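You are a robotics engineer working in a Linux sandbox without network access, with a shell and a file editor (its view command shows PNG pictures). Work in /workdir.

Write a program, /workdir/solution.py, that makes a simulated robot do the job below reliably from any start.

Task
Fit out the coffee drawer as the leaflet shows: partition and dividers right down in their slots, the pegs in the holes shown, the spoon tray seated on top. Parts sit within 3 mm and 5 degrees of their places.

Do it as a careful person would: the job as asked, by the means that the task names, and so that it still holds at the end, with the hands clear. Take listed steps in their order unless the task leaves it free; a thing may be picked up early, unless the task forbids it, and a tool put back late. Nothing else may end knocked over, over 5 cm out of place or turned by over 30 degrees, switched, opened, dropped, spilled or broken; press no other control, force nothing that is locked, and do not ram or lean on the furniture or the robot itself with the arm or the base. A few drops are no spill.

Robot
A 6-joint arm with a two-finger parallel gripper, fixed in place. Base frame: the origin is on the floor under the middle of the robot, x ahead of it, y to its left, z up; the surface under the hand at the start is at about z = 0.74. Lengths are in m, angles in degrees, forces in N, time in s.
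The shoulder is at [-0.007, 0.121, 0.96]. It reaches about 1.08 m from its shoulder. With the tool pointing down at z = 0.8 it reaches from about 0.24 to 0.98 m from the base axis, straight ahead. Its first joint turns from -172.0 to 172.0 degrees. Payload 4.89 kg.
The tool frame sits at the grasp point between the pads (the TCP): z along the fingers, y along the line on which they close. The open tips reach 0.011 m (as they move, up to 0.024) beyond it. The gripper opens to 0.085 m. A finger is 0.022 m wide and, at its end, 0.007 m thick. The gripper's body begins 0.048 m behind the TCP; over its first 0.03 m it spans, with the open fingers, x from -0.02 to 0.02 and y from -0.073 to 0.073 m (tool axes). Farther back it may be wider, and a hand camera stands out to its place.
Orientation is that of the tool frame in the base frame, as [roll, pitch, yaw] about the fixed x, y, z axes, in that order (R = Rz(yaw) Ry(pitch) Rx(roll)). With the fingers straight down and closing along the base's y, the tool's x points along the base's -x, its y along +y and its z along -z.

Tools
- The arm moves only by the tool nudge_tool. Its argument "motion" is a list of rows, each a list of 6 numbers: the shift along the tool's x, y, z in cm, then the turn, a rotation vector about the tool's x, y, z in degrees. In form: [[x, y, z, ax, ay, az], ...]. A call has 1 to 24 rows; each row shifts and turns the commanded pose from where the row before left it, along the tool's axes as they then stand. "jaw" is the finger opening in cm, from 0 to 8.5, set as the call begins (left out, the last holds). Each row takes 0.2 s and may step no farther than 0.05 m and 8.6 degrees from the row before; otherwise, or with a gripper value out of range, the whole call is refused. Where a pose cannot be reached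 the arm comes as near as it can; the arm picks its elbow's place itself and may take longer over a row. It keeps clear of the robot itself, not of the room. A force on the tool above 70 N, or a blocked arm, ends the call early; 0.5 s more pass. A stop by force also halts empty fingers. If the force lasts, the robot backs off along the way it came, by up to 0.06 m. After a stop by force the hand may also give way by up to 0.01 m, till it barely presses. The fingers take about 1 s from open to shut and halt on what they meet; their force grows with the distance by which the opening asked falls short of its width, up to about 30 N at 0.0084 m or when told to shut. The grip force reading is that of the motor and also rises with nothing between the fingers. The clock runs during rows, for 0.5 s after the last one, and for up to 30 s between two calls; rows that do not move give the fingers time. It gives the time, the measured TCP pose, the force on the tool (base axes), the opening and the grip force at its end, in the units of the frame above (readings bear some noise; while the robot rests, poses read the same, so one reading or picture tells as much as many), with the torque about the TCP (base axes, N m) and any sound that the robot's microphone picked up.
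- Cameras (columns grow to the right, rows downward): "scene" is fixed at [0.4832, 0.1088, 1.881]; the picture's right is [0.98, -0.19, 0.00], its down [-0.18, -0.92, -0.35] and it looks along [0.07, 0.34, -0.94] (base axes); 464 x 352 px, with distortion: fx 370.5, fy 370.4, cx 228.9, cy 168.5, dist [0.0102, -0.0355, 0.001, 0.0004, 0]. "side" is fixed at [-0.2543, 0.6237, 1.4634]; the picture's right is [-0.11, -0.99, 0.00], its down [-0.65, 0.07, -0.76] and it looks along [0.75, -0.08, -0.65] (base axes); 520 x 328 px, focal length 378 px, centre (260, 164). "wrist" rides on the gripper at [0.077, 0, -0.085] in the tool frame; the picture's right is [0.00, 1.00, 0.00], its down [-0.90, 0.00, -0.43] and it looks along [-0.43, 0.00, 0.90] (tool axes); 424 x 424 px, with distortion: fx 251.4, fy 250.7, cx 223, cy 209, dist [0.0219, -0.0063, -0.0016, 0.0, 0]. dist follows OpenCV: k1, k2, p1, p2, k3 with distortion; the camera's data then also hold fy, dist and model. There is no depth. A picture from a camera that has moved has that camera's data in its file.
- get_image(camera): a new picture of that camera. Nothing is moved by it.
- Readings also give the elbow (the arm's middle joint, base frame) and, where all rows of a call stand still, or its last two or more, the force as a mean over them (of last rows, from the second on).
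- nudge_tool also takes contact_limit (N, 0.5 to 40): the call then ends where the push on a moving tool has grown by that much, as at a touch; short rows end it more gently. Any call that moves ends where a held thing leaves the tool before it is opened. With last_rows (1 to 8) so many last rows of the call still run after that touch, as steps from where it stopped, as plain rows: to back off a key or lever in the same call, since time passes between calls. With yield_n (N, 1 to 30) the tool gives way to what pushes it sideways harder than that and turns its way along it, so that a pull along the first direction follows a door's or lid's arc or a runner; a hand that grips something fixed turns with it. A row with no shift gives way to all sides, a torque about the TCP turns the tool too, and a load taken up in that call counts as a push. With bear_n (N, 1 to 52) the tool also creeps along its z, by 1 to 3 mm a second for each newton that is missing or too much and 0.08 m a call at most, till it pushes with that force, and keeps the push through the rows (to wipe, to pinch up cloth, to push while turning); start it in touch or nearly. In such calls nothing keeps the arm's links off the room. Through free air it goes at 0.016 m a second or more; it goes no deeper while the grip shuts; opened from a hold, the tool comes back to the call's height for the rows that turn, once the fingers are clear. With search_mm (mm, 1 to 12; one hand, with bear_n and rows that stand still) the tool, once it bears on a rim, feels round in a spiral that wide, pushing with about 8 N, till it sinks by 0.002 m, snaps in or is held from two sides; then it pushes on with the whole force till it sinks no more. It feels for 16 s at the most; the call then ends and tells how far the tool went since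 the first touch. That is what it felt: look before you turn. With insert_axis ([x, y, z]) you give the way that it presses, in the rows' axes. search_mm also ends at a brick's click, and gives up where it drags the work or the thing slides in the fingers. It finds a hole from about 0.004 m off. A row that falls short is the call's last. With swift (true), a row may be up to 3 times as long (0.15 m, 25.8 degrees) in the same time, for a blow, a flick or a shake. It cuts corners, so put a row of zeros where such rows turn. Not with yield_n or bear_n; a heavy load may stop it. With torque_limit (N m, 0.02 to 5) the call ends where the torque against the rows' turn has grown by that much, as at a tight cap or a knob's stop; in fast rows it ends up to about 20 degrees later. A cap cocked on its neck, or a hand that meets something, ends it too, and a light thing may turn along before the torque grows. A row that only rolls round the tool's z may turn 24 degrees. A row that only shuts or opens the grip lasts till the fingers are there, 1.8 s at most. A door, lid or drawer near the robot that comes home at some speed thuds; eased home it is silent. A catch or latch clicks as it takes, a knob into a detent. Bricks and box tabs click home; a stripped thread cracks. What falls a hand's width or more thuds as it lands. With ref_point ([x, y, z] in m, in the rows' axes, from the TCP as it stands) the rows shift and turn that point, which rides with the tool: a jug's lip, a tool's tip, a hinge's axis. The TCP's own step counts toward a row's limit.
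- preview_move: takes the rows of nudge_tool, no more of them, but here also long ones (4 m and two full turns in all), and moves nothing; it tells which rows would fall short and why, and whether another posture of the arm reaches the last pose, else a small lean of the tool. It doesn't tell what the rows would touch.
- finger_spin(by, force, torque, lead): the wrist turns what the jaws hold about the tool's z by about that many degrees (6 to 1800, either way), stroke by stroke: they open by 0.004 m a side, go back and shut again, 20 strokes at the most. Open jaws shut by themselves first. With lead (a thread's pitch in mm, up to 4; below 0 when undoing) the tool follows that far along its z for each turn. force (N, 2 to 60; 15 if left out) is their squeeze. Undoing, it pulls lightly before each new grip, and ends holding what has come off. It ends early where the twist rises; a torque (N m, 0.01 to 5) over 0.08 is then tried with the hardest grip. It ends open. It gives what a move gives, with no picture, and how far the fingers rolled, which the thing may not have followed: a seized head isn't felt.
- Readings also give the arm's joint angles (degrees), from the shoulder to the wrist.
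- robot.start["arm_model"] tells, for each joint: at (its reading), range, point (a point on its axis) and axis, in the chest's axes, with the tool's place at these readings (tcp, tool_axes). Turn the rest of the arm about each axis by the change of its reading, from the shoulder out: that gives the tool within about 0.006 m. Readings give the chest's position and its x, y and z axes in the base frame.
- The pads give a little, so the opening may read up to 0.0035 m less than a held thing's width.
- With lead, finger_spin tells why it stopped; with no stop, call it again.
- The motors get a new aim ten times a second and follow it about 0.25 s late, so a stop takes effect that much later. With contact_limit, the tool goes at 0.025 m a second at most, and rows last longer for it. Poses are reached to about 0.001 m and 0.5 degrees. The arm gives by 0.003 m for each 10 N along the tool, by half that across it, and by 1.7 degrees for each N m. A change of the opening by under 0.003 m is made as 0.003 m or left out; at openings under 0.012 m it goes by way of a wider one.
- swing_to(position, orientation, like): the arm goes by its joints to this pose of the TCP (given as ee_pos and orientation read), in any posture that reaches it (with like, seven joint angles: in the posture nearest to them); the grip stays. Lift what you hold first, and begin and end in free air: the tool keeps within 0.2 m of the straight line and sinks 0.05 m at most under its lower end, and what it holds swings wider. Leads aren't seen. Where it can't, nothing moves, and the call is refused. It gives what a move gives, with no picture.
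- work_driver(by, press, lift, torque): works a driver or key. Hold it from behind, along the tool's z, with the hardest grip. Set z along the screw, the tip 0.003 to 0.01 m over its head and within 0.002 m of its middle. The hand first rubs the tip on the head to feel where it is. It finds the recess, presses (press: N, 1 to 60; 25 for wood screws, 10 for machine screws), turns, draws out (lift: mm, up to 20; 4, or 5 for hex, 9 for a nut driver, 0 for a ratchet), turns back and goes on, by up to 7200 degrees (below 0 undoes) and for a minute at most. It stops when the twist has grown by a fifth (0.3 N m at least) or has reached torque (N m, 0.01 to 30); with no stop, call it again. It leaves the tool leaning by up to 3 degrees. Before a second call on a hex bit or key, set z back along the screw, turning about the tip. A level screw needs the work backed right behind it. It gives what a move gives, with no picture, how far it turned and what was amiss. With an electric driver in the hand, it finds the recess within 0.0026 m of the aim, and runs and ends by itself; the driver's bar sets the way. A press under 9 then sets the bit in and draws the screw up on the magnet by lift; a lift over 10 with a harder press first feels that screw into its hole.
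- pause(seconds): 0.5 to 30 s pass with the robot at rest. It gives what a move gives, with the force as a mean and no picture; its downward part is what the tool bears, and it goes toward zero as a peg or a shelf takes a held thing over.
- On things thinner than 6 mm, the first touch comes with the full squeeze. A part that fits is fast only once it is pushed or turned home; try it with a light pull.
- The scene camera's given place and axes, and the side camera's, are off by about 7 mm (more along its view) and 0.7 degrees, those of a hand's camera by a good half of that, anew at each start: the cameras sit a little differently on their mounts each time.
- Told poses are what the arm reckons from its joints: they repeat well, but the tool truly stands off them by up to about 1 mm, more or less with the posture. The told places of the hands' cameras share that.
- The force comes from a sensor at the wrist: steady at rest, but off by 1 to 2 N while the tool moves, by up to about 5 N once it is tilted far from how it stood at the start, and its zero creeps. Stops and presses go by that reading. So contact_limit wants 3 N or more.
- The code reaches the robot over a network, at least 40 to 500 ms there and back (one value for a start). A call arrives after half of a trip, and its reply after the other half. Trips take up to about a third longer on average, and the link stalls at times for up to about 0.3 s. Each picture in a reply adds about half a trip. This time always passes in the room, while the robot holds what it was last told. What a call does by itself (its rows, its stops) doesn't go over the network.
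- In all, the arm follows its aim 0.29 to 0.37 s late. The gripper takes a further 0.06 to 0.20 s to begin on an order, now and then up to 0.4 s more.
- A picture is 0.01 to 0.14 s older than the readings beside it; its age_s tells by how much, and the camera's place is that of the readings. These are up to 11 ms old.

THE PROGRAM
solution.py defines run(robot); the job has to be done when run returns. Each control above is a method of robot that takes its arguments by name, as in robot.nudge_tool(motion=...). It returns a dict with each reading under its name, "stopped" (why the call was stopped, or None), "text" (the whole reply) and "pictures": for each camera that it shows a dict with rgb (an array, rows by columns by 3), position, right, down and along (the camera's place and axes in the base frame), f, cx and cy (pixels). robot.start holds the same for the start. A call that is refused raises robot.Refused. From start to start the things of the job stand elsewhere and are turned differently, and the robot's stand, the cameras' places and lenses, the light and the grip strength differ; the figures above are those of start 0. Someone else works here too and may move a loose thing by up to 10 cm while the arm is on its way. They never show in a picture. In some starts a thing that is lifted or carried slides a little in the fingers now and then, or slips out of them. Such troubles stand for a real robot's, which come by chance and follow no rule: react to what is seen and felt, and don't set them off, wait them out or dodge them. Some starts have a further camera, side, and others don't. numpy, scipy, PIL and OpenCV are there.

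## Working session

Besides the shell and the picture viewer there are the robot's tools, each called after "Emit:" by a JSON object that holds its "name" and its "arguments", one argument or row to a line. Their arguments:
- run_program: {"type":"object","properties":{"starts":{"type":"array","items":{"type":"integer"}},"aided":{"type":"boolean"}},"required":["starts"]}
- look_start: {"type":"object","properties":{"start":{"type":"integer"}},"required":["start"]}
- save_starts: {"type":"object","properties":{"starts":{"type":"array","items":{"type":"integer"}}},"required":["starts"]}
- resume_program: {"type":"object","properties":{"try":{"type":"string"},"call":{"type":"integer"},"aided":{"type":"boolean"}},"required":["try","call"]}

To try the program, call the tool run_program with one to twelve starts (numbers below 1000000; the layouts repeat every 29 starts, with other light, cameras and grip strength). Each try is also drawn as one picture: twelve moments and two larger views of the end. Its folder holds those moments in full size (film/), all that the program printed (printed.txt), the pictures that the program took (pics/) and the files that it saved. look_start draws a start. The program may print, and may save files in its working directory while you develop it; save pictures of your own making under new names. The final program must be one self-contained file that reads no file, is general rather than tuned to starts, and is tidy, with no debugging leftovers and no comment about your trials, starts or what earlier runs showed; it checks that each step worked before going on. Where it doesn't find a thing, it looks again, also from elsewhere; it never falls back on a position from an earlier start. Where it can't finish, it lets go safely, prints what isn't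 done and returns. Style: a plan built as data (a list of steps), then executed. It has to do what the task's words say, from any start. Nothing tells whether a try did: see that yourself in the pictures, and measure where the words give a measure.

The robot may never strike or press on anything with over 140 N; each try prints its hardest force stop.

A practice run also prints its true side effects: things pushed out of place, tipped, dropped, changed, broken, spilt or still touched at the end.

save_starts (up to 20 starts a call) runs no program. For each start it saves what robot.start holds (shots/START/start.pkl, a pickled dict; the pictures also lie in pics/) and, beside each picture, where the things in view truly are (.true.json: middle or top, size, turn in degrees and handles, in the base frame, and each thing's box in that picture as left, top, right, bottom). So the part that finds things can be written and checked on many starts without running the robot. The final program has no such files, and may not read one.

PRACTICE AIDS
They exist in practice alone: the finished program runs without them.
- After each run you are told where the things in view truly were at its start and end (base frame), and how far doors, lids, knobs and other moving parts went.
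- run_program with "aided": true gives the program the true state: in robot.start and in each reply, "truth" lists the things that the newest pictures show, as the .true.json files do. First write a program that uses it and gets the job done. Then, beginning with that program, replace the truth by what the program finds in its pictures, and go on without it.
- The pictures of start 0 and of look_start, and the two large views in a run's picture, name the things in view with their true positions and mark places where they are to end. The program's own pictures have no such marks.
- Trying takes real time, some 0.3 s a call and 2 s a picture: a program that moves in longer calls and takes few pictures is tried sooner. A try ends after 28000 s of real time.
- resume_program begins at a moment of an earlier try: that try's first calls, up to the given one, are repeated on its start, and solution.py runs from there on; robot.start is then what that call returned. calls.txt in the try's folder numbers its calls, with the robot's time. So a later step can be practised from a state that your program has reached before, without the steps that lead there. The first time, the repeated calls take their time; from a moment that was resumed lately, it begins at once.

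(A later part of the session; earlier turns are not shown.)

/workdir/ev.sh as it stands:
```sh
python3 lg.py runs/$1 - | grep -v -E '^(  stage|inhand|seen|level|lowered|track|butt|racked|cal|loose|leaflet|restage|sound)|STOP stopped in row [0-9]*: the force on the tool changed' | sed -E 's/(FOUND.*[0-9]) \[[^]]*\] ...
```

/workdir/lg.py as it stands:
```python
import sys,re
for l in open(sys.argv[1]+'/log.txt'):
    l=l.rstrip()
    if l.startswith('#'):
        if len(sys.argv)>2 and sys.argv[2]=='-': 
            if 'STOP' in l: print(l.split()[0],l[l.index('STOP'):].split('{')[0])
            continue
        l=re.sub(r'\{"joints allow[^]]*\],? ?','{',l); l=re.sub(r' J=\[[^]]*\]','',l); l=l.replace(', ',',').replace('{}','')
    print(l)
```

```bash
cd /workdir; cat src/40_find.py src/45_stray.py
```

```text
# ------------------------------------------------------------------------------ finding things

HOLE_OUTLINES = [Outline("dark", ring(HOLE_RADIUS, 0, 12) + hole) for hole in HOLES]


def dark_spots(view):
    """Where small round dark spots on wood show, taken to lie at the height of the hole board."""
    middle = view.on_plane(view.centre[None], BOARD_Z)[0]
    radius = HOLE_RADIUS * view.focal[0] / norm(middle - view.eye)
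    light = cv2.GaussianBlur(np.log(view.levels["light"] + 4), (0, 0), radius / 2)
    reach = int(round(2.7 * radius))
    circle = cv2.circle(np.zeros((2 * reach + 1,) * 2, np.uint8), (reach, reach), reach, 1)
    peaks = (light == cv2.erode(light, np.ones_like(circle))) & (cv2.erode(light, circle) - light > 0.1)
    peaks &= (cv2.blur(view.marks["wood"], circle.shape) > 0.2) & (view.free > 0)
    pixels = np.argwhere(peaks)[:, ::-1].astype(float)
    return view.on_plane(pixels, BOARD_Z) if len(pixels) else np.zeros((0, 3))


def find_drawer(view, base, least):
    """The drawer's frame from at least so many of its holes, or None.  With few it may be a row off."""
    spots = dark_spots(view)[:, :2]
    steps = spots[None] - spots[:, None]
    best = (0, None)
    for i, j in np.argwhere(abs(norm(steps, axis=2) - HOLE_PITCH) < 0.005):
        pose = level_pose(*spots[i], 0, np.degrees(np.arctan2(steps[i, j, 1], steps[i, j, 0])))
        if (spots[i] - base[:2]) @ pose[:2, 1] < 0:
            continue
        for radius in (1.6, 3.0, 6.0):
            local = (spots - pose[:2, 3]) @ pose[:2, :2] / HOLE_PITCH
            cells = np.round(local)
            on_grid = (norm(local - cells, axis=1) < 0.22) & (norm(cells, axis=1) < radius)
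            if on_grid.sum() < 4:
                break
            pose = level_match(cells[on_grid] * HOLE_PITCH, spots[on_grid])
        else:
            for corner in product(range(-3, 1), range(-5, 1)):
                inside = on_grid & ((cells >= corner) & (cells < np.add(corner, (4, 6)))).all(1)
                count = len(set(map(tuple, cells[inside])))
                if count > best[0]:
                    model = (cells[inside] - corner - (1.5, 2.5)) * HOLE_PITCH
                    best = (count, level_match(model, spots[inside]))
    return best[1] if best[0] >= least else None


def level_match(model, seen):
    """The level pose that lays the plane points of model best onto those seen."""
    a, b = (points @ (1, 1j) for points in (model, seen))
    spin = np.angle(np.vdot(a - a.mean(), b - b.mean()))
    origin = b.mean() - a.mean() * np.exp(1j * spin)
    return level_pose(origin.real, origin.imag, 0, np.degrees(spin))


def hole_spots(view, drawer):
    """The dark spots that lie near holes, each as two crossed edges."""
    spots = dark_spots(view)
    gaps = norm(spots[:, None] - moved(drawer, HOLES), axis=2)
    near = gaps.min(1) < HOLE_PITCH / 3
    return Edges(HOLES[gaps.argmin(1)[near]].repeat(2, 0), view.project(spots[near]).repeat(2, 0),
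                 np.tile(np.eye(2), (near.sum(), 1)), 0)


def calibrate(views, start):
    """How the hand camera truly sits, the drawer's frame and the misfit left, from several views of the holes."""
    freedom = np.array([0.004] * 3 + [0.4] * 3 + [0.02, 0.02, 0.002, 1e-6, 1e-6, 3])

    def posed(values):
        return nudged(np.eye(4), (values * freedom)[:6]), nudged(start, (values * freedom)[6:])

    def errors(values):
        mount, drawer = posed(values)
        return np.concatenate([edge_errors(view, drawer, found, view.told @ mount)
                               for view, found in zip(views, edges)])

    values, edges = np.zeros(12), [hole_spots(view, start) for view in views]
    for reach in (3, 2, 2):
        values = least_squares(lambda trial: np.r_[errors(trial), trial], values, loss="soft_l1",
                               f_scale=0.4, diff_step=1e-4).x
        mount, drawer = posed(values)
        for view in views:
            view.pose = view.told @ mount
        edges = [find_edges(view, drawer, HOLE_OUTLINES, reach, placed(WALL_BOXES, drawer)) for view in views]
    return mount, drawer, np.median(abs(errors(values)))


def rack_place(slot):
    return shift(y=(slot - 2.5) * RACK_PITCH, z=RACK_Z + RACK_ORDER[slot].half[2])


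def plate_patches(slot):
    """A plate's top edge as it stands in its slot of the rack."""
    kind, (_, y, z) = RACK_ORDER[slot], rack_place(slot)[:3, 3]
    length, top = kind.half[0], round(z + kind.half[2], 4)
    line = np.linspace(-length + 0.003, length - 0.003, 14)
    return [Patch("red" if kind is PARTITION else "ridge", lattice(line, y, top), 1.0),
            Patch("warm", lattice((-length + 0.004, length - 0.004), y, top), 0.2),
            Patch("warm", lattice((-length - 0.006, length + 0.006), y, top), -0.2)]


def rack_patches(slots):
    """The rack as seen from above with plates in these slots."""
    along, across = np.linspace(-0.07, 0.07, 6), np.linspace(-0.095, 0.095, 8)
    around = np.vstack([lattice((-0.13, 0.13), across, 0.752), lattice(along, (-0.135, 0.135), 0.752)])
    return [Patch("warm", lattice(along, across, 0.752), 1.0), Patch("warm", around, -1.0),
            *(patch for slot in slots for patch in plate_patches(slot))]


def find_racked(views, rack, slot):
    """The plate that stands in this slot of the rack, or None."""
    spot, _ = search(views, plate_patches(slot), rack, (-0.04, 0.04), (-0.01, 0.01), np.arange(-4, 5), 0.002)
    plate = Part(RACK_ORDER[slot], spot @ rack_place(slot))
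    fit = refine(views, plate, [], [], (0.003, 0.003, 0, 0, 0, 1.5), (3, 2, 2))
    note("racked", slot, pp(inv(rack @ rack_place(slot)) @ fit.pose), _, fit.support, fit.count)
    return Part(plate.kind, fit.pose) if fit.support > 0.6 else None


def top_outlines(kind):
    """The pieces of a plate's top edge."""
    length, thickness, height = kind.half
    gaps = [notch + side for notch in kind.notches for side in (-0.0035, 0.0035) if kind.notched_side > 0]
    cuts = [-length, *gaps, length]
    return [Outline(kind.colour, lattice(piece, (-thickness, thickness), height))
            for piece in zip(cuts[::2], cuts[1::2])]


def find_leaflet(views, drawer):
    """The frame under the middle of the leaflet's lower edge, from its white rim, or None."""
    side, height = SHEET_SIZE[0] / 2, SHEET_SIZE[1]
    rows, columns = np.linspace(0.02, 0.22, 5), np.linspace(0.02 - side, side - 0.02, 9)

    def border(inset):
        points = np.vstack([lattice(columns, inset, 0), lattice((inset - side, side - inset), rows, 0)])
        return moved(SHEET, points).round(4)

    frame, score = search(views, [Patch("white", border(0.005), 1.0), Patch("white", border(-0.006), -1.0)],
                          drawer, (-0.22, 0.02), (0.08, 0.28), np.arange(-16, 21, 2), 0.004)
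    outline = Outline("blue", moved(SHEET, lattice((-side, side), (0, height), 0)))
    fit = fit_pose(views, frame, [outline], (0.005, 0.005, 0, 0, 0, 2), (5, 3, 2))
    note("leaflet", pp(inv(drawer) @ fit.pose), score, fit.support)
    return fit.pose if score > 0.4 and fit.support > 0.45 else None


def slab_patches(mark, half, z):
    """A flat thing of one colour with other colours round it."""
    length, width = half[:2]
    along, across = np.linspace(-length + 0.004, length - 0.004, 12), np.linspace(-width + 0.004, width - 0.004, 3)
    around = np.vstack([lattice(along, (-width - 0.008, width + 0.008), z),
                        *[lattice((-length - 0.008, length + 0.008), across, z)] * 2])
    return [Patch(mark, lattice(along, across, z), 1.0), Patch(mark, around, -0.4)]


def silhouette(kind):
    """The outlines by which a part is placed in a picture."""
    if kind in RACK_ORDER:
        return top_outlines(kind)
    return [Outline(kind.colour, PEG_OUTLINE if kind is PEG else kind.box.corners)]


def find_block(views, frame, area, boxes):
    """The block that pegs may stand in, or None."""
    marks = {view: {"wood": np.maximum(view.marks["wood"], np.minimum(view.marks["red"], 0))} for view in views}
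    pose, score = search(views, slab_patches("wood", BLOCK.half, 0.76), frame, *area, np.arange(0, 180, 3),
                         boxes=boxes, marks=marks)
    pose[2, 3] = TABLE_Z + BLOCK.half[2]
    return Part(BLOCK, refine(views, Part(BLOCK, pose), [], boxes, reaches=(4, 2, 2)).pose) if score > 0.55 else None


def red_cover(view, parts, grow):
    masks = [view.cover(moved(part.pose, part.outline), grow) for part in parts if part.kind.colour == "red"]
    return np.any(masks + [view.free < 0], axis=0)


def red_marks(view, known):
    """The view's red, with what the known parts cover set to neither red nor not."""
    red = view.marks["red"].copy()
    red[red_cover(view, known, 2) & (red > 0)] = 0
    return {"red": red}


def refine(views, part, others, boxes, freedom=(0.005, 0.005, 0, 0, 0, 5), reaches=(8, 4, 2, 2)):
    """Fits a part to the pictures; freedom is meant along and about level axes."""
    if part.kind is PEG and part.pose[2, 2] > 0.99:
        freedom = (*freedom[:5], 0)
    level = shift(*part.pose[:3, 3])
    outlines = [Outline(each.level, moved(inv(level) @ part.pose, each.corners)) for each in silhouette(part.kind)]
    avoid = {view: red_cover(view, others, 1) for view in views} if part.kind.colour == "red" else None
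    fit = fit_pose(views, level, outlines, freedom, reaches, boxes, avoid)
    return fit._replace(pose=fit.pose @ inv(level) @ part.pose)


def find_tray(views, frame, area, known, boxes):
    marks = {view: red_marks(view, known) for view in views}
    pose, score = search(views, slab_patches("red", TRAY.half, 0.76), frame, *area, np.arange(0, 180, 3),
                         boxes=boxes, marks=marks)
    pose[2, 3] = TRAY_ON_FEET[2, 3]
    fit = refine(views, Part(TRAY, pose), known, boxes)
    return Part(TRAY, fit.pose) if score > 0.6 and fit.support > 0.5 else None


def peg_patches(pose):
    body = np.vstack([ring(0.008, z, 4) for z in np.linspace(-0.025, 0.025, 5)])
    return [Patch("red", moved(pose, body).round(4), 1.0)]


def peg_score(views, marks, pose, boxes):
    """The share of a peg's silhouette that shows as red which nothing else explains, less what is not red."""
    rings = [ring(radius, z, 6) for z in np.linspace(-0.027, 0.027, 7) for radius in (0.005, 0.0095)]
    points = moved(pose, np.vstack(rings))
    seen = np.array([view.sees(points, boxes) for view in views])
    values = np.array([view.read(marks[view]["red"], view.project(points)) for view in views])
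    values = np.where(values < 0, 3 * values, values)
    return (values * seen).sum() / max(seen.sum(), 1.5 * len(points))


def pin_side(views, pose, boxes):
    """Turns a lying peg's pose so that its pin is where the pictures show something pale."""
    def paleness(trial):
        points = moved(trial, ring(0.002, -PEG_BODY / 2 - 0.006, 4))
        values = [view.read(view.levels["pale"], view.project(points))[view.sees(points, boxes)] for view in views]
        return np.mean(np.concatenate(values + [[0]]))

    return max((pose, pose @ turn(x=180)), key=paleness)


def find_pegs(views, frame, area, known, boxes, count):
    """Up to count pegs, standing or lying, besides the known parts."""
    blocks = [part.kind.box.at(part.pose) for part in known if part.kind is BLOCK]
    stances = ((PEG_ON_PIN, [0]), (PEG_LYING, np.arange(0, 180, 10)))
    pegs = []
    while len(pegs) < count:
        marks = {view: red_marks(view, known + pegs) for view in views}
        trials = []
        for stance, yaws in stances:
            spot, _ = search(views, peg_patches(stance), frame, *area, yaws, boxes=boxes, marks=marks)
            pose = level_pose(*spot[:2, 3], 0, yaw_of(spot)) @ stance
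            if stance is PEG_ON_PIN and any(block.distance(np.r_[pose[:2, 3], TABLE_Z]) < 0.001 for block in blocks):
                pose[2, 3] = PEG_IN_BLOCK[2, 3]
            fit = refine(views, Part(PEG, pose), known + pegs, boxes)
            trials.append((peg_score(views, marks, fit.pose, boxes), fit))
        score, fit = max(trials, key=lambda trial: trial[0])
        if score < 0.35:
            break
        pegs.append(Part(PEG, fit.pose if fit.pose[2, 2] > 0.5 else pin_side(views, fit.pose, boxes)))
    return pegs


# ------------------------------------------------------------------- finding what has fallen

DIRECTIONS, FAR, HOVER = 12, 2.0, 0.012

# The rounds of a hunt: how many poses are kept, the blur of the edges, and the range of step sizes.
HUNT = ((80, 3, (0.012, 0.004)), (40, 1.5, (0.006, 0.002)), (12, 0.5, (0.003, 0.0006)))


def edge_maps(image):
    """For each direction of an edge, how clearly one shows at each pixel, from 0 to 1."""
    dx, dy = (cv2.Sobel(image, -1, *order, scale=1 / 8) for order in ((1, 0), (0, 1)))
    maps = []
    for angle in np.arange(DIRECTIONS) * np.pi / DIRECTIONS:
        cos, sin = float(np.cos(angle)), float(np.sin(angle))
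        stroke = cv2.line(np.zeros((7, 7), np.float32), *np.rint(3 + 3 * np.outer((1, -1), (cos, sin))).astype(int), 1)
        across, along = (norm(cv2.filter2D(slope, -1, stroke / stroke.sum()), axis=2)
                         for slope in (cos * dy - sin * dx, cos * dx + sin * dy))
        strength = np.maximum(across - 1.5 * along - 0.008, 0)
        maps.append(strength / (cv2.dilate(strength, np.ones((3, 3), np.uint8)) + 0.03))
    return np.array(maps)


def log_image(rgb):
    return np.log(np.maximum(cv2.GaussianBlur(rgb, (0, 0), 0.7), 0) + 15)


class Clues:
    """What one view tells of where a fallen part may lie: its area, its edges and what stands in front."""

    def __init__(self, view, boxes):
        self.view, self.area, self.edges = view, None, None
        ahead = view.eye + view.rays(view.pixels[::2, ::2])
        depth = np.min([box.entry(view.eye, ahead) for box in boxes], axis=0, initial=FAR)
        self.depth = cv2.resize(depth, view.free.shape[::-1], interpolation=cv2.INTER_NEAREST) * view.free
        self.depth[[0, -1]] = self.depth[:, [0, -1]] = 0

    def use_edges(self, layers):
        self.edges = {blur: np.array([cv2.GaussianBlur(layer, (0, 0), blur) * np.sqrt(1 + blur) for layer in layers])
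                      for _, blur, _ in HUNT}

    def by_colour(self, kind, known):
        """Goes by the part's colour, where no known thing accounts for it."""
        if kind.colour == "red":
            self.area = red_marks(self.view, known)["red"]
        else:
            marks, on_known = self.view.marks, cv2.erode(self.depth, np.ones((7, 7), np.uint8)) < FAR
            self.area = np.min([marks["tinted"], -marks["red"], np.where(on_known, 0.3, 1)], axis=0)
        if kind is PEG:
            too_wide = cv2.morphologyEx(np.uint8(self.area > 0), cv2.MORPH_OPEN, np.ones((27, 27), np.uint8))
            self.area[too_wide > 0] = 0
        if kind in RACK_ORDER:
            self.use_edges(edge_maps(log_image(self.view.rgb)))
        return self

    def by_change(self, earlier, gone):
        """Goes by what differs from an earlier view of the same place, which showed the parts that have gone."""
        view = self.view
        spots = earlier.project(view.eye + view.rays(view.pixels) * 0.42).astype(np.float32)
        before = cv2.remap(earlier.rgb, spots, None, cv2.INTER_CUBIC, borderMode=cv2.BORDER_REPLICATE)
        change = log_image(view.rgb) - log_image(before)
        change -= np.median(change, (0, 1))
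        amount, tinted = norm(cv2.GaussianBlur(change, (0, 0), 1), axis=2), view.marks["tinted"]
        self.area = np.minimum(soft(amount, 0.12, 0.08), tinted + 1)
        for part in gone:
            vacated = view.cover(moved(part.pose, part.outline), 3)
            self.area[vacated] = np.minimum(tinted[vacated], 0.3)
        self.use_edges(np.minimum(edge_maps(log_image(view.rgb)), 1.5 * edge_maps(change)))
        return self

    def locate(self, points):
        """Rows and columns of points, and whether they are in sight."""
        pixels = np.clip(np.rint(self.view.project(points)), 0, np.subtract(self.area.shape[::-1], 1)).astype(int)
        rows, columns = pixels[..., 1], pixels[..., 0]
        return rows, columns, (points - self.view.eye) @ self.view.pose[:3, 2] < self.depth[rows, columns] + 0.002

    def area_votes(self, points):
        rows, columns, seen = self.locate(points)
        return self.area[rows, columns] * seen, seen

    def edge_votes(self, kind, lines, poses, blur):
        """How clearly these lines on a box show at each of its poses."""
        points = all_moved(poses, lines.reshape(-1, 3)).reshape(len(poses), *lines.shape)
        rows, columns, seen = self.locate(points)
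        run = np.diff(self.view.project(points[:, :, (0, -1)]), axis=2)
        direction = np.rint(np.arctan2(run[..., 1], run[..., 0]) / np.pi * DIRECTIONS).astype(int) % DIRECTIONS
        eyes = np.einsum("ni,nij->nj", self.view.eye - poses[:, :3, 3], poses[:, :3, :3])
        faces = np.trunc(lines.mean(1) / kind.half * 1.001)
        seen &= (eyes[:, None] * faces > kind.half).any(2)[..., None]
        return (self.edges[blur][direction, rows, columns] - 0.25) * seen, seen


def all_moved(poses, points):
    return points @ poses[:, :3, :3].transpose(0, 2, 1) + poses[:, None, :3, 3]


def mean_vote(votes):
    """The mean of what the views say of each pose; where few of them see it, it counts for less."""
    total, count = (sum(vote[k].reshape(len(vote[k]), -1).sum(1) for vote in votes) for k in (0, 1))
    return total / (count + 0.5 * votes[0][1][0].size)


def body_points(kind):
    if kind is PEG:
        heights = np.linspace(-0.0275, 0.0275, 6)
        return np.vstack([moved(turn(z=30 * k), ring(0.0095, z, 6)) for k, z in enumerate(heights)])
    xs, ys, zs = (np.linspace(-half, half, count) for half, count in zip(kind.half - 0.002, (8, 3, 3)))
    return lattice(xs, ys, zs[::2]) if kind is TRAY else lattice(xs, 0, zs)


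def solid_points(kind):
    """The body's points, and more of them near its ends so that it cannot be taken to pierce a wall."""
    body = body_points(kind)
    ends = body[abs(body[:, 0]) > kind.half[0] - 0.003]
    return body if kind is PEG else np.vstack([body, ends * (0.94, 1, 1), ends * (0.88, 1, 1)])


def pale_points(kind):
    """Points on a peg's pin or under a tray's feet."""
    if kind is PEG:
        return np.vstack([ring(0.002, -PEG_BODY / 2 - depth, 4) for depth in (0.005, 0.008)])
    return lattice((-0.088, -0.076, -0.064, 0.064, 0.076, 0.088), (-0.021, 0, 0.021), -kind.half[2] - 0.005)


def rim_lines(kind):
    """Points along a plate's edges: two lines to each long one, one to each short one."""
    (x, y, z), shares = kind.half, np.linspace(0.08, 0.92, 4)
    return np.array([lattice(side * x * shares, face * y, edge * z) for side, face, edge in product((-1, 1), repeat=3)]
                    + [lattice(end * x, face * y, z * (2 * shares - 1)) for end, face in product((-1, 1), repeat=2)])


def notch_lines(kind):
    _, y, z = kind.half
    return np.array([lattice(notch + side, face * y, kind.notched_side * z * np.linspace(0.2, 0.9, 4))
                     for notch, side, face in product(kind.notches, (-0.0032, 0.0032), (-1, 1))])


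def climb(merit, poses, spreads, rng, tries=30):
    """Improves each pose by random changes of shrinking size; gives the poses, best first, and their merits."""
    for spread in spreads:
        changes = rng.normal(size=(len(poses), tries, 6)) * (rng.random((len(poses), tries, 6)) < 0.5) * spread
        changes[:, 0] = 0
        steps = np.tile(np.eye(4), (len(poses) * tries, 1, 1))
        steps[:, :3, :3] = Rotation.from_rotvec(changes.reshape(-1, 6)[:, 3:]).as_matrix()
        steps[:, :3, 3] = changes.reshape(-1, 6)[:, :3]
        trials = poses.repeat(tries, 0) @ steps
        merits = merit(trials).reshape(len(poses), tries)
        poses = trials[np.arange(len(poses)) * tries + merits.argmax(1)]
    order = np.argsort(-merits.max(1))
    return poses[order], merits.max(1)[order]


class Hunt:
    """A search in all six freedoms for a part that may lie anyhow."""

    def __init__(self, kind, clues, boxes):
        self.kind, self.clues, self.boxes = kind, clues, boxes
        self.body, self.solid = body_points(kind), solid_points(kind)
        self.rng = np.random.default_rng(0)

    def sunk(self, points):
        """How deep points lie in the table or in known things; below 0 in free air."""
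        depth, flat = TABLE_Z - points[..., 2], points.reshape(-1, 3)
        low, high = flat.min(0) - HOVER, flat.max(0) + HOVER
        for box in self.boxes:
            if (box.corners.max(0) > low).all() and (box.corners.min(0) < high).all():
                depth = np.maximum(depth, (box.half - abs(moved(inv(box.pose), points))).min(-1))
        return depth

    def shown(self, poses, eye):
        """How large the part looks from a point, next to its largest face."""
        rays = np.einsum("ni,nij->nj", eye - poses[:, :3, 3], poses[:, :3, :3])
        faces = abs(rays) / norm(rays, axis=1, keepdims=True) * self.kind.half.min() / self.kind.half
        return norm(faces[:, :2], axis=1) + 0.8 * faces[:, 2] if self.kind is PEG else faces.sum(1)

    def area_merit(self, pose):
        return mean_vote([clue.area_votes(moved(pose, self.body)[None]) for clue in self.clues])[0]

    def edge_merit(self, lines, poses, blur=0.5):
        return mean_vote([clue.edge_votes(self.kind, lines, poses, blur) for clue in self.clues])

    def merit(self, poses, blur=0.5):
        """About 1 where the views show all of the part, and it neither pierces things nor floats."""
        votes = [clue.area_votes(all_moved(poses, self.body)) for clue in self.clues]
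        depths = self.sunk(all_moved(poses, self.solid))
        if self.kind in RACK_ORDER:
            merit = mean_vote(votes) / 2 + self.edge_merit(rim_lines(self.kind), poses, blur)
            merit += 10 * np.minimum(depths.max(1) + HOVER, 0)
        else:
            merit = np.mean([np.minimum(vote, 1.5 * vote).mean(1) * self.shown(poses, clue.view.eye)
                             for clue, (vote, _) in zip(self.clues, votes)], axis=0)
        return merit - 80 * np.maximum(depths, 0).mean(1)

    def seeds(self, frame, area, count=8000):
        """Random poses, mostly nearly level, about the points that the views vote for."""
        spots = moved(frame, lattice(*(np.arange(*span, 0.006) for span in (*area, (TABLE_Z + 0.003, 0.89)))))
        votes = mean_vote([clue.area_votes(spots[:, None]) for clue in self.clues])
        likely = np.argsort(-votes)[:6000]
        likely = likely[self.sunk(spots[likely]) <= 0]
        weights = np.exp(8 * votes[likely])
        angles = self.rng.uniform(-180, 180, (count, 3))
        angles[:, 1] *= self.rng.choice((0.05, 0.15, 0.5), count)
        poses = np.tile(np.eye(4), (count, 1, 1))
        poses[:, :3, :3] = Rotation.from_euler("xyz", angles, degrees=True).as_matrix()
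        poses[:, :3, 3] = spots[self.rng.choice(likely, count, p=weights / weights.sum())]
        return poses @ turn(y=90) if self.kind is PEG else poses

    def run(self, poses):
        """Narrows these poses down to the best, turned the right way round: that pose and its merit."""
        spread = np.r_[np.ones(3), 1 / np.sqrt(np.sum(self.kind.half ** 2) - self.kind.half ** 2)]
        for count, blur, sizes in HUNT:
            merit = partial(self.merit, blur=blur)
            poses = poses[np.argsort(-merit(poses))[:count]]
            poses, merits = climb(merit, poses, np.outer(np.geomspace(*sizes, 10), spread), self.rng)
        return max((poses[0], poses[0] @ turn(x=180)), key=self.signs), merits[0]

    def signs(self, pose):
        """How well the notches, the pin or the feet show where they would be."""
        if self.kind in RACK_ORDER:
            notches = self.edge_merit(notch_lines(self.kind), pose[None])[0] if self.kind.notches else 0
            return notches + 0.02 * pose[2, 2]
        points, votes = moved(pose, pale_points(self.kind)), []
        for clue in self.clues:
            rows, columns, seen = clue.locate(points)
            seen &= self.kind.box.at(pose).entry(clue.view.eye, points) > 1
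            votes.append(((clue.view.marks["pale"][rows, columns] * seen)[None], seen[None]))
        return mean_vote(votes)[0]


def settled(kind, pose):
    """The part at this pose, made exactly level if it rests as such parts are laid out or, a plate, on its face."""
    flat = [shift(z=z + kind.half[1]) @ turn(x=90) for z in (TABLE_Z, FLOOR_Z)]
    outline = Part(kind, pose).outline
    for stance in {PEG: (PEG_LYING, PEG_ON_PIN, PEG_IN_BLOCK), TRAY: (TRAY_ON_FEET,)}.get(kind, flat):
        spin = max(kind.turns, key=lambda spin: (pose @ spin @ inv(stance))[2, 2])
        level = level_pose(*pose[:2, 3], 0, yaw_of(pose @ spin @ inv(stance))) @ stance
        if norm(moved(level, outline) - moved(pose @ spin, outline), axis=1).max() < 0.0065:
            return Part(kind, level, astray=kind in RACK_ORDER)
    return Part(kind, pose, astray=True)
```

```bash
cd /workdir; sh ev.sh 032_start46 70 | cut -c1-220; tail -25 runs/032_start46/printed.txt | cut -c1-200; tail -8 runs/032_start46/calls.txt | cut -c1-300; cat devhead.py dev.py
```

```text
PUT BACK
FOUND long divider [-322.8, -133.0, 744.6] [-73.8, -69.12, 64.36] 0.9101
STAGE [70.0, -141.9, 846.6] [-8.64, 89.7, -8.64]
take long divider [-33.1, -21.8, 0.0] [29.58, 110.4, 110.4] 0.072 0.4073
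TROUBLE left long divider there is no free way
PUT BACK
FOUND long divider [-323.0, -131.8, 743.9] [-70.26, -65.51, 66.76] 0.9116
STAGE [40.0, -141.9, 846.6] [-8.64, 89.7, -8.64]
take long divider [-33.1, -21.8, 0.0] [29.58, 110.4, 110.4] 0.072 0.3979
TROUBLE left long divider there is no free way
PUT BACK
FOUND long divider [-323.1, -131.1, 744.7] [-73.65, -69.09, 64.4] 0.9037
STAGE [70.0, -141.9, 846.6] [-8.64, 89.7, -8.64]
take long divider [-26.2, -20.7, 0.0] [10.68, 122.05, 122.05] 0.072 -1.6188
TROUBLE left long divider there is no free way
PUT BACK
FOUND long divider [-322.6, -130.5, 744.6] [-70.89, -66.48, 66.74] 0.8891
STAGE [70.0, -141.9, 846.6] [121.5, -11.7, -121.5]
take long divider [-33.1, -21.8, 0.0] [29.58, 110.4, 110.4] 0.072 -2.0954
TROUBLE left long divider there is no free way
PUT BACK
FOUND long divider [-322.7, -130.7, 744.4] [-71.32, -66.71, 66.75] 0.912
STAGE [40.0, -141.9, 846.6] [121.5, -11.7, -121.5]
take long divider [-33.1, -21.8, 0.0] [29.58, 110.4, 110.4] 0.072 -2.103
TROUBLE left long divider there is no free way
PUT BACK
FOUND long divider [-322.8, -129.7, 747.0] [-64.59, -62.37, 70.37] 0.9281
STAGE [70.0, -141.9, 846.6] [-8.64, 89.7, -8.64]
take long divider [-52.2, -21.6, 0.0] [20.53, 116.4, 116.4] 0.072 -3.0307
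FOUND long divider [67.0, -138.8, 845.1] [-10.84, 88.82, -9.5] 0.5338
STAGE [200.0, -280.0, 765.0] [0.0, 0.0, 30.0]
take long divider [38.2, 0.0, 26.8] [-0.0, -140.0, -0.0] 0.028 4.4282
FOUND long divider [200.7, -279.6, 765.4] [-0.73, 0.06, 30.21] 0.7721
take long divider [-20.0, 0.0, 23.4] [0.0, 180.0, 0.0] 0.02 10.4837
verify left long divider [0.1, 0.6, 0.4] [-0.18, -0.08, -0.04] 0.9724 809
STEP middle cross divider
take cross divider [-0.8, 0.0, 23.4] [0.0, 180.0, 0.0] 0.02 10.1111
#532 STOP stopped in row 3: the held thing left the tool; the commanded pose is now the measured one 
TROUBLE middle cross divider stopped in row 3: the held thing left the tool; the commanded pose is now the measured one
LOST cross divider [-485.8, -44.6, 800.9] [-0.0, 0.0, 55.04]
rack [-476.0, -61.0, 0.0] [0.0, 0.0, 54.0] 0.928
take cross divider [-0.8, 0.0, 23.4] [0.0, 180.0, 0.0] 0.02 10.0983
SLID
verify middle cross divider [-0.4, 0.6, 0.5] [0.19, -0.0, -0.09] 0.8704 591
STEP back cross divider
take cross divider [-0.8, 0.0, 29.4] [0.0, 180.0, 0.0] 0.02 9.4934
#602 STOP stopped in row 3: the held thing left the tool; the commanded pose is now the measured one 
TROUBLE back cross divider stopped in row 3: the held thing left the tool; the commanded pose is now the measured one
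LOST cross divider [-519.4, -29.6, 801.0] [0.09, 0.05, 54.64]
rack [-473.0, -58.0, 0.0] [0.0, 0.0, 56.0] 0.8571
take cross divider [-0.8, 0.0, 29.4] [0.0, 180.0, 0.0] 0.02 9.4954
DROP
TROUBLE back cross divider practice drop: the held thing left the tool
LOST cross divider [-294.6, -92.5, 904.5] [0.17, 0.23, 17.74]
rack [-473.0, -61.0, 0.0] [0.0, 0.0, 56.0] 0.6018
HUNT cross divider [-379.6, -104.5, 760.8] [103.35, 22.99, 7.33] 0.8542 True
FOUND cross divider [-379.2, -103.8, 760.6] [103.27, 22.95, 7.41] 0.6982
STAGE [40.0, -145.6, 827.7] [-8.64, -89.7, 8.64]
take cross divider [10.6, -21.8, 0.0] [29.58, -110.4, -110.4] 0.072 1.3785
FOUND cross divider [39.2, -143.5, 827.0] [-11.63, -89.88, 10.39] 0.6677
STAGE [200.0, -280.0, 765.0] [0.0, 0.0, 30.0]
take cross divider [68.8, 0.0, 26.8] [-0.0, -140.0, -0.0] 0.028 3.5061
FOUND cross divider [199.3, -279.8, 765.1] [-1.36, -0.31, 29.7] 0.9073
take cross divider [-0.8, 0.0, 29.4] [0.0, 180.0, 0.0] 0.02 9.5187
verify back cross divider [-0.2, 0.4, 0.8] [0.56, -0.04, -0.15] 0.8982 609
STEP front cross divider
take cross divider [-0.8, 0.0, 29.4] [0.0, 180.0, 0.0] 0.02 9.2733
#759 STOP stopped in row 8: the held thing left the tool; the commanded pose is now the measured one 
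Stopped: row 1 steps farther than a row can; nothing moved
LOST cross divider [-486.9, -28.7, 886.5] [-0.0, 0.0, 45.14]
left long divider: practice drop: the held thing left the tool
left long divider: there is no free way
left long divider: there is no free way
left long divider: there is no free way
left long divider: there is no free way
left long divider: there is no free way
left long divider: there is no free way
left long divider: there is no free way
left long divider: there is no free way
left long divider: there is no free way
left long divider: there is no free way
middle cross divider: stopped in row 3: the held thing left the tool; the commanded pose is now the measured one
back cross divider: stopped in row 3: the held thing left the tool; the commanded pose is now the measured one
back cross divider: practice drop: the held thing left the tool
Stopped: row 1 steps farther than a row can; nothing moved
Not done: front cross divider, back left peg, back right peg, front left peg, front right peg, spoon tray
754 1856.9 s nudge_tool
755 1857.2 s get_image
756 1860.9 s nudge_tool
757 1862.7 s nudge_tool
758 1864.3 s nudge_tool
759 1866.8 s nudge_tool
760 1868.6 s nudge_tool
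761 1872.7 s nudge_tool


# ---------------- development only
import pickle as _pickle, time as _time, builtins as _b, traceback as _tb
_log = open('log.txt', 'a')
def log(*a):
    _log.write(' '.join(str(np.round(x, 4).tolist()) if isinstance(x, (np.ndarray, float, np.floating)) else str(x) for x in a) + '\n'); _log.flush()
def pp(T):
    return f"{(T[:3,3]*1000).round(1).tolist()} {turn_of(T).round(2).tolist()}"
class Rec:
    def __init__(s, r):
        s._r = r; s.start = r.start; s.Refused = r.Refused; s.n = 0; s.truth = r.start.get('truth'); s.gap = r.start['finger_gap']
        _pickle.dump(dict(r.start), open('start.pkl', 'wb'))
    def __getattr__(s, name):
        f = getattr(s._r, name)
        def call(**kw):
            r = f(**kw); s.n += 1
            if name == 'get_image':
                s.truth = r.get('truth')
                p = dict(list(r['pictures'].values())[0]); p['rgb'] = cv2.imencode('.png', p['rgb'])[1]; p['truth'] = s.truth; p['gap'] = s.gap
                _pickle.dump(p, open(f'v{s.n:03d}.pkl', 'wb'))
                log(f'#{s.n} image', kw['camera'])
            else:
                s.gap = r.get('finger_gap', s.gap)
                k = {a: b for a, b in kw.items() if a != 'motion'}
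                log(f"#{s.n} {name[:5]} rows={len(kw.get('motion', []))} {k or ''} t={r.get('clock')} p={r.get('ee_pos')} o={r.get('orientation')} F={r.get('wrist_force')} M={r.get('moment')} gap={r.get('finger_gap')} g={r.get('grip_force')} J={r.get('joint angles')}",
                    ('STOP ' + str(r['stopped'])) if r.get('stopped') else '', {a: b for a, b in r.items() if a not in ('clock','ee_pos','orientation','wrist_force','moment','finger_gap','grip_force','joint angles','stopped','text','pictures','truth','elbow','chest position','chest axes')} or '')
            return r
        return call
note = log

_run = run
def run(robot):
    try:
        _run(Rec(robot))
    except Exception:
        log(_tb.format_exc()); print(_tb.format_exc())
```

```bash
cd /workdir; sh ev.sh 032_start49 60 | cut -c1-220; cat e5.py; cat e6.py; cat ev.sh
```

```text
FOUND cross divider [-181.4, -214.8, 742.9] [88.16, -22.13, -22.86] 0.9224
HUNT cross divider [-182.3, -214.5, 746.1] [-28.37, -111.2, 111.35] 0.8119 True
FOUND cross divider [-180.8, -214.7, 746.1] [-28.29, -111.26, 111.43] 0.5065
TROUBLE middle cross divider no grip reaches the cross divider
rack [-473.0, -193.0, 0.0] [0.0, 0.0, 54.0] 0.7446
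HUNT cross divider [-181.5, -214.8, 743.1] [88.95, -22.37, -22.57] 0.8975 True
FOUND cross divider [-181.0, -215.0, 743.4] [87.54, -21.98, -22.87] 0.9288
HUNT cross divider [-181.5, -214.3, 746.4] [87.41, -22.46, -22.09] 0.7949 True
FOUND cross divider [-181.3, -215.0, 746.1] [88.32, -22.41, -22.37] 0.5403
TROUBLE middle cross divider no grip reaches the cross divider
rack [-473.0, -193.0, 0.0] [0.0, 0.0, 54.0] 0.7413
HUNT cross divider [-181.7, -214.6, 743.3] [87.83, -22.36, -22.25] 0.9046 True
FOUND cross divider [-181.4, -214.9, 743.3] [87.33, -22.55, -22.71] 0.9052
HUNT cross divider [-182.2, -213.6, 746.5] [86.3, -21.95, -22.36] 0.7987 True
FOUND cross divider [-181.8, -214.8, 745.8] [88.51, -22.58, -22.31] 0.5157
TROUBLE middle cross divider no grip reaches the cross divider
rack [-473.0, -193.0, 0.0] [0.0, 0.0, 54.0] 0.7419
HUNT cross divider [-182.0, -214.4, 743.1] [-28.11, -111.33, 111.21] 0.899 True
FOUND cross divider [-181.2, -214.7, 742.6] [-27.9, -110.93, 111.49] 0.9168
HUNT cross divider [-182.0, -214.2, 745.9] [-28.33, -112.15, 110.95] 0.801 True
FOUND cross divider [-181.2, -215.0, 746.0] [-27.94, -111.19, 111.55] 0.5142
TROUBLE middle cross divider no grip reaches the cross divider
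rack [-473.0, -193.0, 0.0] [0.0, 0.0, 54.0] 0.7408
HUNT cross divider [-181.2, -214.4, 742.7] [87.32, -22.28, -22.18] 0.9004 True
FOUND cross divider [-181.5, -214.9, 743.1] [86.52, -21.7, -22.91] 0.9187
HUNT cross divider [-181.7, -214.6, 746.0] [88.21, -22.25, -21.96] 0.8184 True
FOUND cross divider [-180.9, -215.0, 746.1] [88.21, -22.25, -21.96] 0.5321
DRAG cross divider [-229.4, -224.7, 772.5] [-41.55, 155.05, 7.33] [-0.0659, -0.0235, 0.0]
FOUND cross divider [-180.7, -215.3, 745.9] [88.29, -22.66, -22.55] 0.5466
DRAG cross divider [-260.1, -208.3, 772.5] [-41.55, 155.05, 7.33] [-0.0659, -0.0235, 0.0]
FOUND cross divider [-180.7, -214.3, 745.7] [88.64, -22.39, -22.38] 0.5446
DRAG cross divider [-197.5, -242.0, 772.5] [-41.55, 155.05, 7.33] [-0.1082, 0.0198, 0.0]
FOUND cross divider [-181.1, -214.0, 745.9] [88.26, -22.13, -22.04] 0.5291
TROUBLE middle cross divider no grip reaches the cross divider
rack [-473.0, -193.0, 0.0] [0.0, 0.0, 54.0] 0.7419
HUNT cross divider [-181.0, -213.3, 743.0] [-28.02, -111.53, 110.95] 0.8973 True
FOUND cross divider [-180.5, -213.6, 743.0] [-27.75, -110.95, 111.36] 0.9158
HUNT cross divider [-180.7, -213.1, 746.1] [-28.0, -111.65, 111.71] 0.8115 True
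FOUND cross divider [-180.8, -213.6, 746.0] [-28.18, -112.84, 110.64] 0.5361
TROUBLE middle cross divider no grip reaches the cross divider
rack [-473.0, -193.0, 0.0] [0.0, 0.0, 54.0] 0.7343
HUNT cross divider [-181.1, -213.5, 742.8] [87.46, -22.44, -22.04] 0.9061 True
FOUND cross divider [-180.6, -213.6, 742.9] [87.7, -21.8, -23.07] 0.9112
HUNT cross divider [-181.2, -212.4, 745.8] [-28.48, -111.43, 111.35] 0.7966 True
FOUND cross divider [-181.0, -213.0, 746.2] [-28.71, -112.34, 110.6] 0.511
TROUBLE middle cross divider no grip reaches the cross divider
rack [-473.0, -193.0, 0.0] [0.0, 0.0, 54.0] 0.7399
HUNT cross divider [-180.7, -213.4, 743.1] [-27.62, -110.22, 111.94] 0.8982 True
FOUND cross divider [-180.9, -213.8, 743.1] [-27.73, -109.09, 113.12] 0.9269
HUNT cross divider [-181.9, -212.9, 746.0] [-28.27, -111.14, 111.44] 0.8007 True
FOUND cross divider [-180.9, -213.8, 746.0] [-28.79, -111.46, 110.71] 0.5425
TROUBLE middle cross divider no grip reaches the cross divider
rack [-473.0, -193.0, 0.0] [0.0, 0.0, 54.0] 0.7411
HUNT cross divider [-181.6, -213.3, 743.1] [85.81, -21.75, -23.0] 0.9004 True
FOUND cross divider [-180.7, -213.8, 743.7] [87.89, -22.52, -22.44] 0.9223
HUNT cross divider [-180.9, -212.9, 746.3] [-28.61, -110.82, 112.23] 0.792 True
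FOUND cross divider [-181.1, -213.5, 745.7] [-28.56, -112.14, 110.94] 0.5293
TROUBLE middle cross divider no grip reaches the cross divider
GIVEUP the middle cross divider would not go in
Stopped: the middle cross divider would not go in
from e4 import *
for run in sys.argv[1:]:
    g=pickle.load(open(f'runs/{run}/giveup.pkl','rb'))
    job=mock(ALL[0]); cell,bench=job.cell,job.bench
    cell.kinematics=Kinematics(start_of('runs/'+run))
    cell.parts=[Part(KINDS[n],p,a) for n,p,a in g['parts']]; cell.fixtures={n:[Box(*b) for b in bs] for n,bs in g['fixtures'].items()}
    bench.drawer,bench.rack=g['drawer'],g['rack']
    part=[p for p in cell.parts if p.astray][0]; cell.parts.remove(part)
    print(run,pp(inv(bench.drawer)@part.pose)); chain(job,part,PLAN[g['k']])
from e4 import *
def restore(run):
    g=pickle.load(open(f'runs/{run}/giveup.pkl','rb'))
    job=mock(ALL[0]); cell,bench=job.cell,job.bench
    cell.kinematics=Kinematics(start_of('runs/'+run))
    cell.parts=[Part(KINDS[n],p,a) for n,p,a in g['parts'] if not a]; cell.fixtures={n:[Box(*b) for b in bs] for n,bs in g['fixtures'].items()}
    bench.drawer,bench.rack=g['drawer'],g['rack']
    return job,g,[Part(KINDS[n],p,a) for n,p,a in g['parts'] if a]
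if __name__=='__main__':
  ims=[]
  for a in sys.argv[1:]:
    run,ns,xy=a.split(':'); job,g,_=restore(run); bench=job.bench; kind=PLAN[g['k']].kind
    V=[load('runs/'+run,int(n),g['tint'],g['corr']) for n in ns.split(',')]
    for seed in range(3):
        h=bench.hunt_in(V,kind); h.rng=np.random.default_rng(seed); t0=time.time()
        pose,m=h.run(h.seeds(shift(*moved(bench.drawer,(*fl(xy),0))[:2]),SEARCH_AREA)); print(run,pp(inv(bench.drawer)@pose),round(m,2),round(h.area_merit(pose),2),round(time.time()-t0,1))
    for v in V:
        im=canvas(v,1); im[v.free==0]//=3; wire(im,v,kind.box.at(pose),s=1); ims.append(im)
  save(ims,4)
python3 lg.py runs/$1 - | grep -v -E '^(  stage|inhand|seen|level|lowered|track|butt|racked|cal|loose|leaflet|restage|sound)|STOP stopped in row [0-9]*: the force on the tool changed' | sed -E 's/(FOUND.*[0-9]) \[[^]]*\] \[[^]]*\]$/\1/' | cut -c1-150 | tail -${2:-30}
```

```bash
cd /workdir; cat e4.py; cat e3.py | head -60; grep -n -B12 -A6 -m1 "no free way" runs/032_start46/log.txt | cut -c1-260; grep -n -E "^(cal|leaflet|loose|rack)" runs/032_start46/log.txt | head -14
```

```text
from e2 import *
import core
core.note=lambda *a:None
def mock(d):
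    job=Job(type('R',(),{'start':start_of(d['run'])})); cell,bench=job.cell,job.bench
    cell.parts=[Part(KINDS[n],p) for n,p in d['parts'] if p[0,3]<4]
    cell.fixtures={n:[Box(*b) for b in bs] for n,bs in d['fixtures'].items()}
    cell.fixtures.update(rack=[RACK_BASE.at(d['rack'])],rails=placed(RACK_RAILS,d['rack']))
    bench.drawer,bench.rack=d['drawer'],d['rack']
    v=views(d,'close')[0]; v.free*=0; bench.sweep=lambda *a:[v]
    return job
def tiltof(t): return f"tilt {np.degrees(np.arccos(-t[2,2])):.0f}{'^' if t[2,0]>0.05 else 'v'}"
def chain(job,part,step,verbose=True):
    cell,bench=job.cell,job.bench; kind=part.kind; cell.parts.append(part); out=[]; t0=time.time()
    places = bench.drawer @ step.place @ kind.turns[:1 if kind in RACK_ORDER else None]
    for k in range(4):
        tr=plan_transfer(cell,part,places); name='home'
        if not tr:
            for name,rests in zip(('ready','lean','other'),job.stages(part,places)):
                tr=plan_transfer(cell,part,rests,all_grips)
                if tr: break
        if not tr:
            dg=plan_drag(cell,part,bench.drawer); out.append('NONE' if not dg else f'DRAG{(inv(bench.drawer)[:3,:3]@dg[1]*1000).round()}')
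            if not dg: break
            part.pose=shift(*dg[1])@part.pose; continue
        out.append(f"{name}[w{tr.grip.width*1000:.0f}+{(tr.grip.opening-tr.grip.width)*1000:.0f} c{tr.grip.cost:.1f} s{tr.score:.1f} {tiltof(part.pose@tr.turn@tr.grip.tool)}>{tiltof(tr.place@tr.grip.tool)}]")
        if name=='home': break
        part.pose=tr.place
    cell.parts.remove(part)
    if verbose: print('  ',' '.join(out),f'{time.time()-t0:.1f}s',flush=True)
    return out
def found(i):
    d=ALL[i]; k=KINDS[d['kind']]; parts,boxes=world(d)
    if i in (2,3,4,5,13,14): parts.append(Part(PARTITION,d['drawer']@PLAN[0].place)); boxes+=parts[-1].boxes
    V=views(d,'close')
    if d['refs']:
        cl=[Clues(a,boxes).by_change(b,[Part(k,d['origin'])]) for a,b in zip(views(d,'after'),views(d,'refs'))]
        h=Hunt(k,cl,boxes); return h.run(h.seeds(d["drawer"],((-0.66,0.05),(-0.35,0.25))))[0]
    h=Hunt(k,[Clues(a,boxes).by_colour(k,parts) for a in V],boxes)
    pose,m=h.run(h.seeds(shift(*d['last'][:2]),((-0.14,0.14),(-0.14,0.14))))
    return refine(V,Part(k,pose),parts,boxes,(0.003,0.003,0.003,5,5,5),(4,3,2,2)).pose
if __name__=='__main__':
    P=pickle.load(open('found.pkl','rb')) if os.path.exists('found.pkl') else {}
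    for i in map(int,sys.argv[1:]):
        if i not in P: P[i]=found(i); pickle.dump(P,open('found.pkl','wb'))
        d=ALL[i]; job=mock(d); k=KINDS[d['kind']]
        if i in (2,3,4,5,13,14): job.cell.parts.append(Part(PARTITION,d['drawer']@PLAN[0].place))
        print(i,k.name,end=''); chain(job,settled(k,P[i]),PLAN[d['k']])
from e2 import *
ims=[]
for i in map(int,sys.argv[1:]):
    d=ALL[i]; k=KINDS[d['kind']]; parts,boxes=world(d); t0=time.time()
    if i in (2,3,4,5): parts.append(Part(PARTITION,d['drawer']@PLAN[0].place)); boxes+=parts[-1].boxes
    V=views(d,'close')
    if d['refs']:
        cl=[Clues(a,boxes).by_change(b,[Part(k,d['origin'])]) for a,b in zip(views(d,'after'),views(d,'refs'))]
        h=Hunt(k,cl,boxes); pose,m=h.run(h.seeds(d['drawer'],(-0.66,0.05),(-0.35,0.25)))
        report(i,d,pose,m,t0); print('   signs',round(h.signs(pose),2),round(h.signs(pose@turn(x=180)),2))
        h=Hunt(k,[Clues(a,boxes).by_colour(k,parts) for a in V],boxes); pose,m=h.run(np.array([pose]*20))
    else:
        h=Hunt(k,[Clues(a,boxes).by_colour(k,parts) for a in V],boxes)
        pose,m=h.run(h.seeds(shift(*d['last'][:2]),(-0.14,0.14),(-0.14,0.14)))
        fit=refine(V,Part(k,pose),parts,boxes,(0.003,0.003,0.003,5,5,5),(4,3,2,2)); pose=fit.pose
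    report(i,d,pose,m,t0); print('   signs',round(h.signs(pose),2),round(h.signs(pose@turn(x=180)),2))
    ims+=tile(i,d,pose,1)
save(ims,6)
272-FOUND long divider [-322.7, -134.8, 744.4] [-69.57, -66.12, 67.16] 0.9097 [263.7, 475.5, 744.4] [-82.44, -38.57, 38.9]
273-restage
274-#206 nudge rows=19  t=507.0 p=[0.4345, 0.1656, 1.0645] o=[-179.8, -0.2, -127.2] F=[-0.5, 0.8, 0.3] M=[-0.11, -0.08, -0.01] gap=0.0851 g=0.1 J=[5.0, -13.5, 0.0, 113.3, 99.8, 90.3, -47.9]  {"joints allow a turn about the tool's z of": [220.0, -120.0]}
275-#207 image wrist
276-STAGE [70.0, -141.9, 846.6] [-8.64, 89.7, -8.64]
277-take long divider [-33.1, -21.8, 0.0] [29.58, 110.4, 110.4] 0.072 0.4097
278-#208 nudge rows=1 {'jaw': 7.2} t=510.5 p=[0.4344, 0.1657, 1.0645] o=[-179.8, -0.2, -127.2] F=[-0.5, 0.6, -0.2] M=[-0.08, -0.08, -0.02] gap=0.0724 g=0.2 J=[5.0, -13.5, 0.0, 113.3, 99.8, 90.3, -47.9]  {'mean force': [-0.33, 0.59, 0.12], "joints allow a turn 
279-#209 nudge rows=21  t=515.8 p=[0.2302, 0.4373, 0.8068] o=[-179.9, 29.9, -130.3] F=[0.6, -0.2, 0.8] M=[0.0, 0.05, 0.08] gap=0.0724 g=0.1 J=[53.0, 23.0, 0.0, 145.4, 198.3, 91.7, 2.9]  {"joints allow a turn about the tool's z of": [170.0, -170.0]}
280-#210 nudge rows=13 {'contact_limit': 6} t=519.5 p=[0.2409, 0.4501, 0.7647] o=[-179.9, 29.9, -130.3] F=[0.7, -0.2, 0.5] M=[0.02, 0.04, 0.07] gap=0.0724 g=0.1 J=[52.9, 33.1, 0.0, 142.6, 205.6, 91.7, 2.8]  {'mean force': [0.44, -0.28, 0.33], "joints allow a t
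281-#211 nudge rows=1 {'jaw': 3.8} t=521.2 p=[0.2409, 0.4501, 0.7649] o=[-179.9, 29.9, -130.2] F=[0.1, -0.3, 1.3] M=[0.02, -0.04, 0.05] gap=0.05 g=34.5 J=[52.9, 33.1, 0.0, 142.6, 205.6, 91.7, 2.8]  {'mean force': [0.4, -0.35, 0.59], "joints allow a turn about 
282-#212 nudge rows=11 {'contact_limit': 20} t=524.4 p=[0.2416, 0.4501, 0.7947] o=[-179.9, 29.8, -130.3] F=[0.8, -0.2, -1.3] M=[0.1, 0.02, 0.07] gap=0.05 g=34.5 J=[52.9, 26.5, 0.0, 142.9, 199.2, 91.6, 2.7]  {'mean force': [0.52, -0.25, -0.82], "joints allow a 
283-#213 nudge rows=3  t=525.9 p=[0.2417, 0.4501, 0.7947] o=[-179.9, 29.8, -130.3] F=[0.1, 0.0, -0.6] M=[0.03, -0.04, 0.03] gap=0.05 g=34.6 J=[52.9, 26.5, 0.0, 142.9, 199.2, 91.6, 2.7]  {"joints allow a turn about the tool's z of": [170.0, -170.0]}
284:TROUBLE left long divider there is no free way
285-#214 nudge rows=3  t=527.7 p=[0.2416, 0.4501, 0.7947] o=[-179.9, 29.8, -130.3] F=[0.5, -0.7, -0.7] M=[0.12, 0.02, 0.07] gap=0.05 g=34.8 J=[52.9, 26.5, 0.0, 142.9, 199.2, 91.6, 2.7]  {'mean force': [0.46, -0.28, -0.85], "joints allow a turn about the tool's
286-PUT BACK
287-#215 nudge rows=3  t=529.2 p=[0.2409, 0.4496, 0.815] o=[-179.9, 29.8, -130.2] F=[0.5, -0.2, -1.3] M=[0.11, 0.0, 0.05] gap=0.05 g=34.9 J=[52.9, 22.0, 0.0, 143.0, 194.9, 91.6, 2.7]  {"joints allow a turn about the tool's z of": [170.0, -170.0]}
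288-#216 nudge rows=19 {'contact_limit': 6} t=533.0 p=[0.2417, 0.4501, 0.7651] o=[-179.9, 30.0, -130.3] F=[0.4, -0.8, 0.6] M=[0.12, -0.01, 0.09] gap=0.05 g=34.9 J=[52.9, 33.2, 0.0, 142.6, 205.8, 91.6, 2.7] STOP stopped in row 15: the force on the tool changed 
289-#217 nudge rows=7 {'contact_limit': 6} t=534.4 p=[0.2416, 0.4501, 0.7651] o=[-179.9, 29.9, -130.2] F=[1.0, -0.1, 0.5] M=[0.07, 0.04, 0.07] gap=0.05 g=34.9 J=[52.9, 33.1, 0.0, 142.6, 205.6, 91.6, 2.7] STOP stopped in row 3: the force on the tool changed by 
290-#218 nudge rows=1 {'jaw': 7.2} t=536.0 p=[0.2416, 0.4501, 0.7651] o=[-179.9, 29.9, -130.2] F=[0.7, 0.0, 0.5] M=[0.01, 0.07, 0.08] gap=0.0716 g=0.0 J=[52.9, 33.1, 0.0, 142.6, 205.6, 91.6, 2.7]  {'mean force': [0.65, -0.38, 0.34], "joints allow a turn about 
16:cal 7 [-0.3, -2.7, -8.9] [0.17, -0.14, 0.01] [602.7, 389.3, -0.0] [0.0, 0.0, -36.94] 0.1971
19:leaflet [-91.9, 154.3, 0.0] [0.0, 0.0, 0.09] 1.0 0.7323
24:rack [-470.0, -55.0, 0.0] [0.0, 0.0, 58.0] 0.9791
25:racked 0 [0.2, -0.3, 0.0] [0.0, 0.0, -0.08] 1.0 0.8113 460
26:racked 1 [0.4, -0.3, 0.0] [0.0, 0.0, -0.05] 0.9907 0.998 489
27:racked 2 [0.3, -0.3, 0.0] [0.0, 0.0, -0.04] 0.9829 0.9849 458
28:racked 3 [0.5, -0.2, 0.0] [0.0, 0.0, -0.07] 0.988 0.9757 361
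29:racked 4 [0.3, -0.3, 0.0] [0.0, 0.0, -0.1] 0.9931 0.9972 353
30:racked 5 [0.3, -0.6, 0.0] [0.0, 0.0, -0.12] 0.9837 1.0 340
42:loose peg block [196.2, 10.4, 750.0] [0.0, 0.0, 92.89]
43:loose spoon tray [311.2, -103.8, 758.0] [0.0, 0.0, 77.11]
44:loose peg [220.0, 146.2, 780.0] [0.0, 0.0, 0.0]
45:loose peg [258.8, 38.2, 751.0] [-1.64, 89.99, 1.64]
46:loose peg [131.2, -276.3, 780.0] [0.0, 0.0, 0.0]
```

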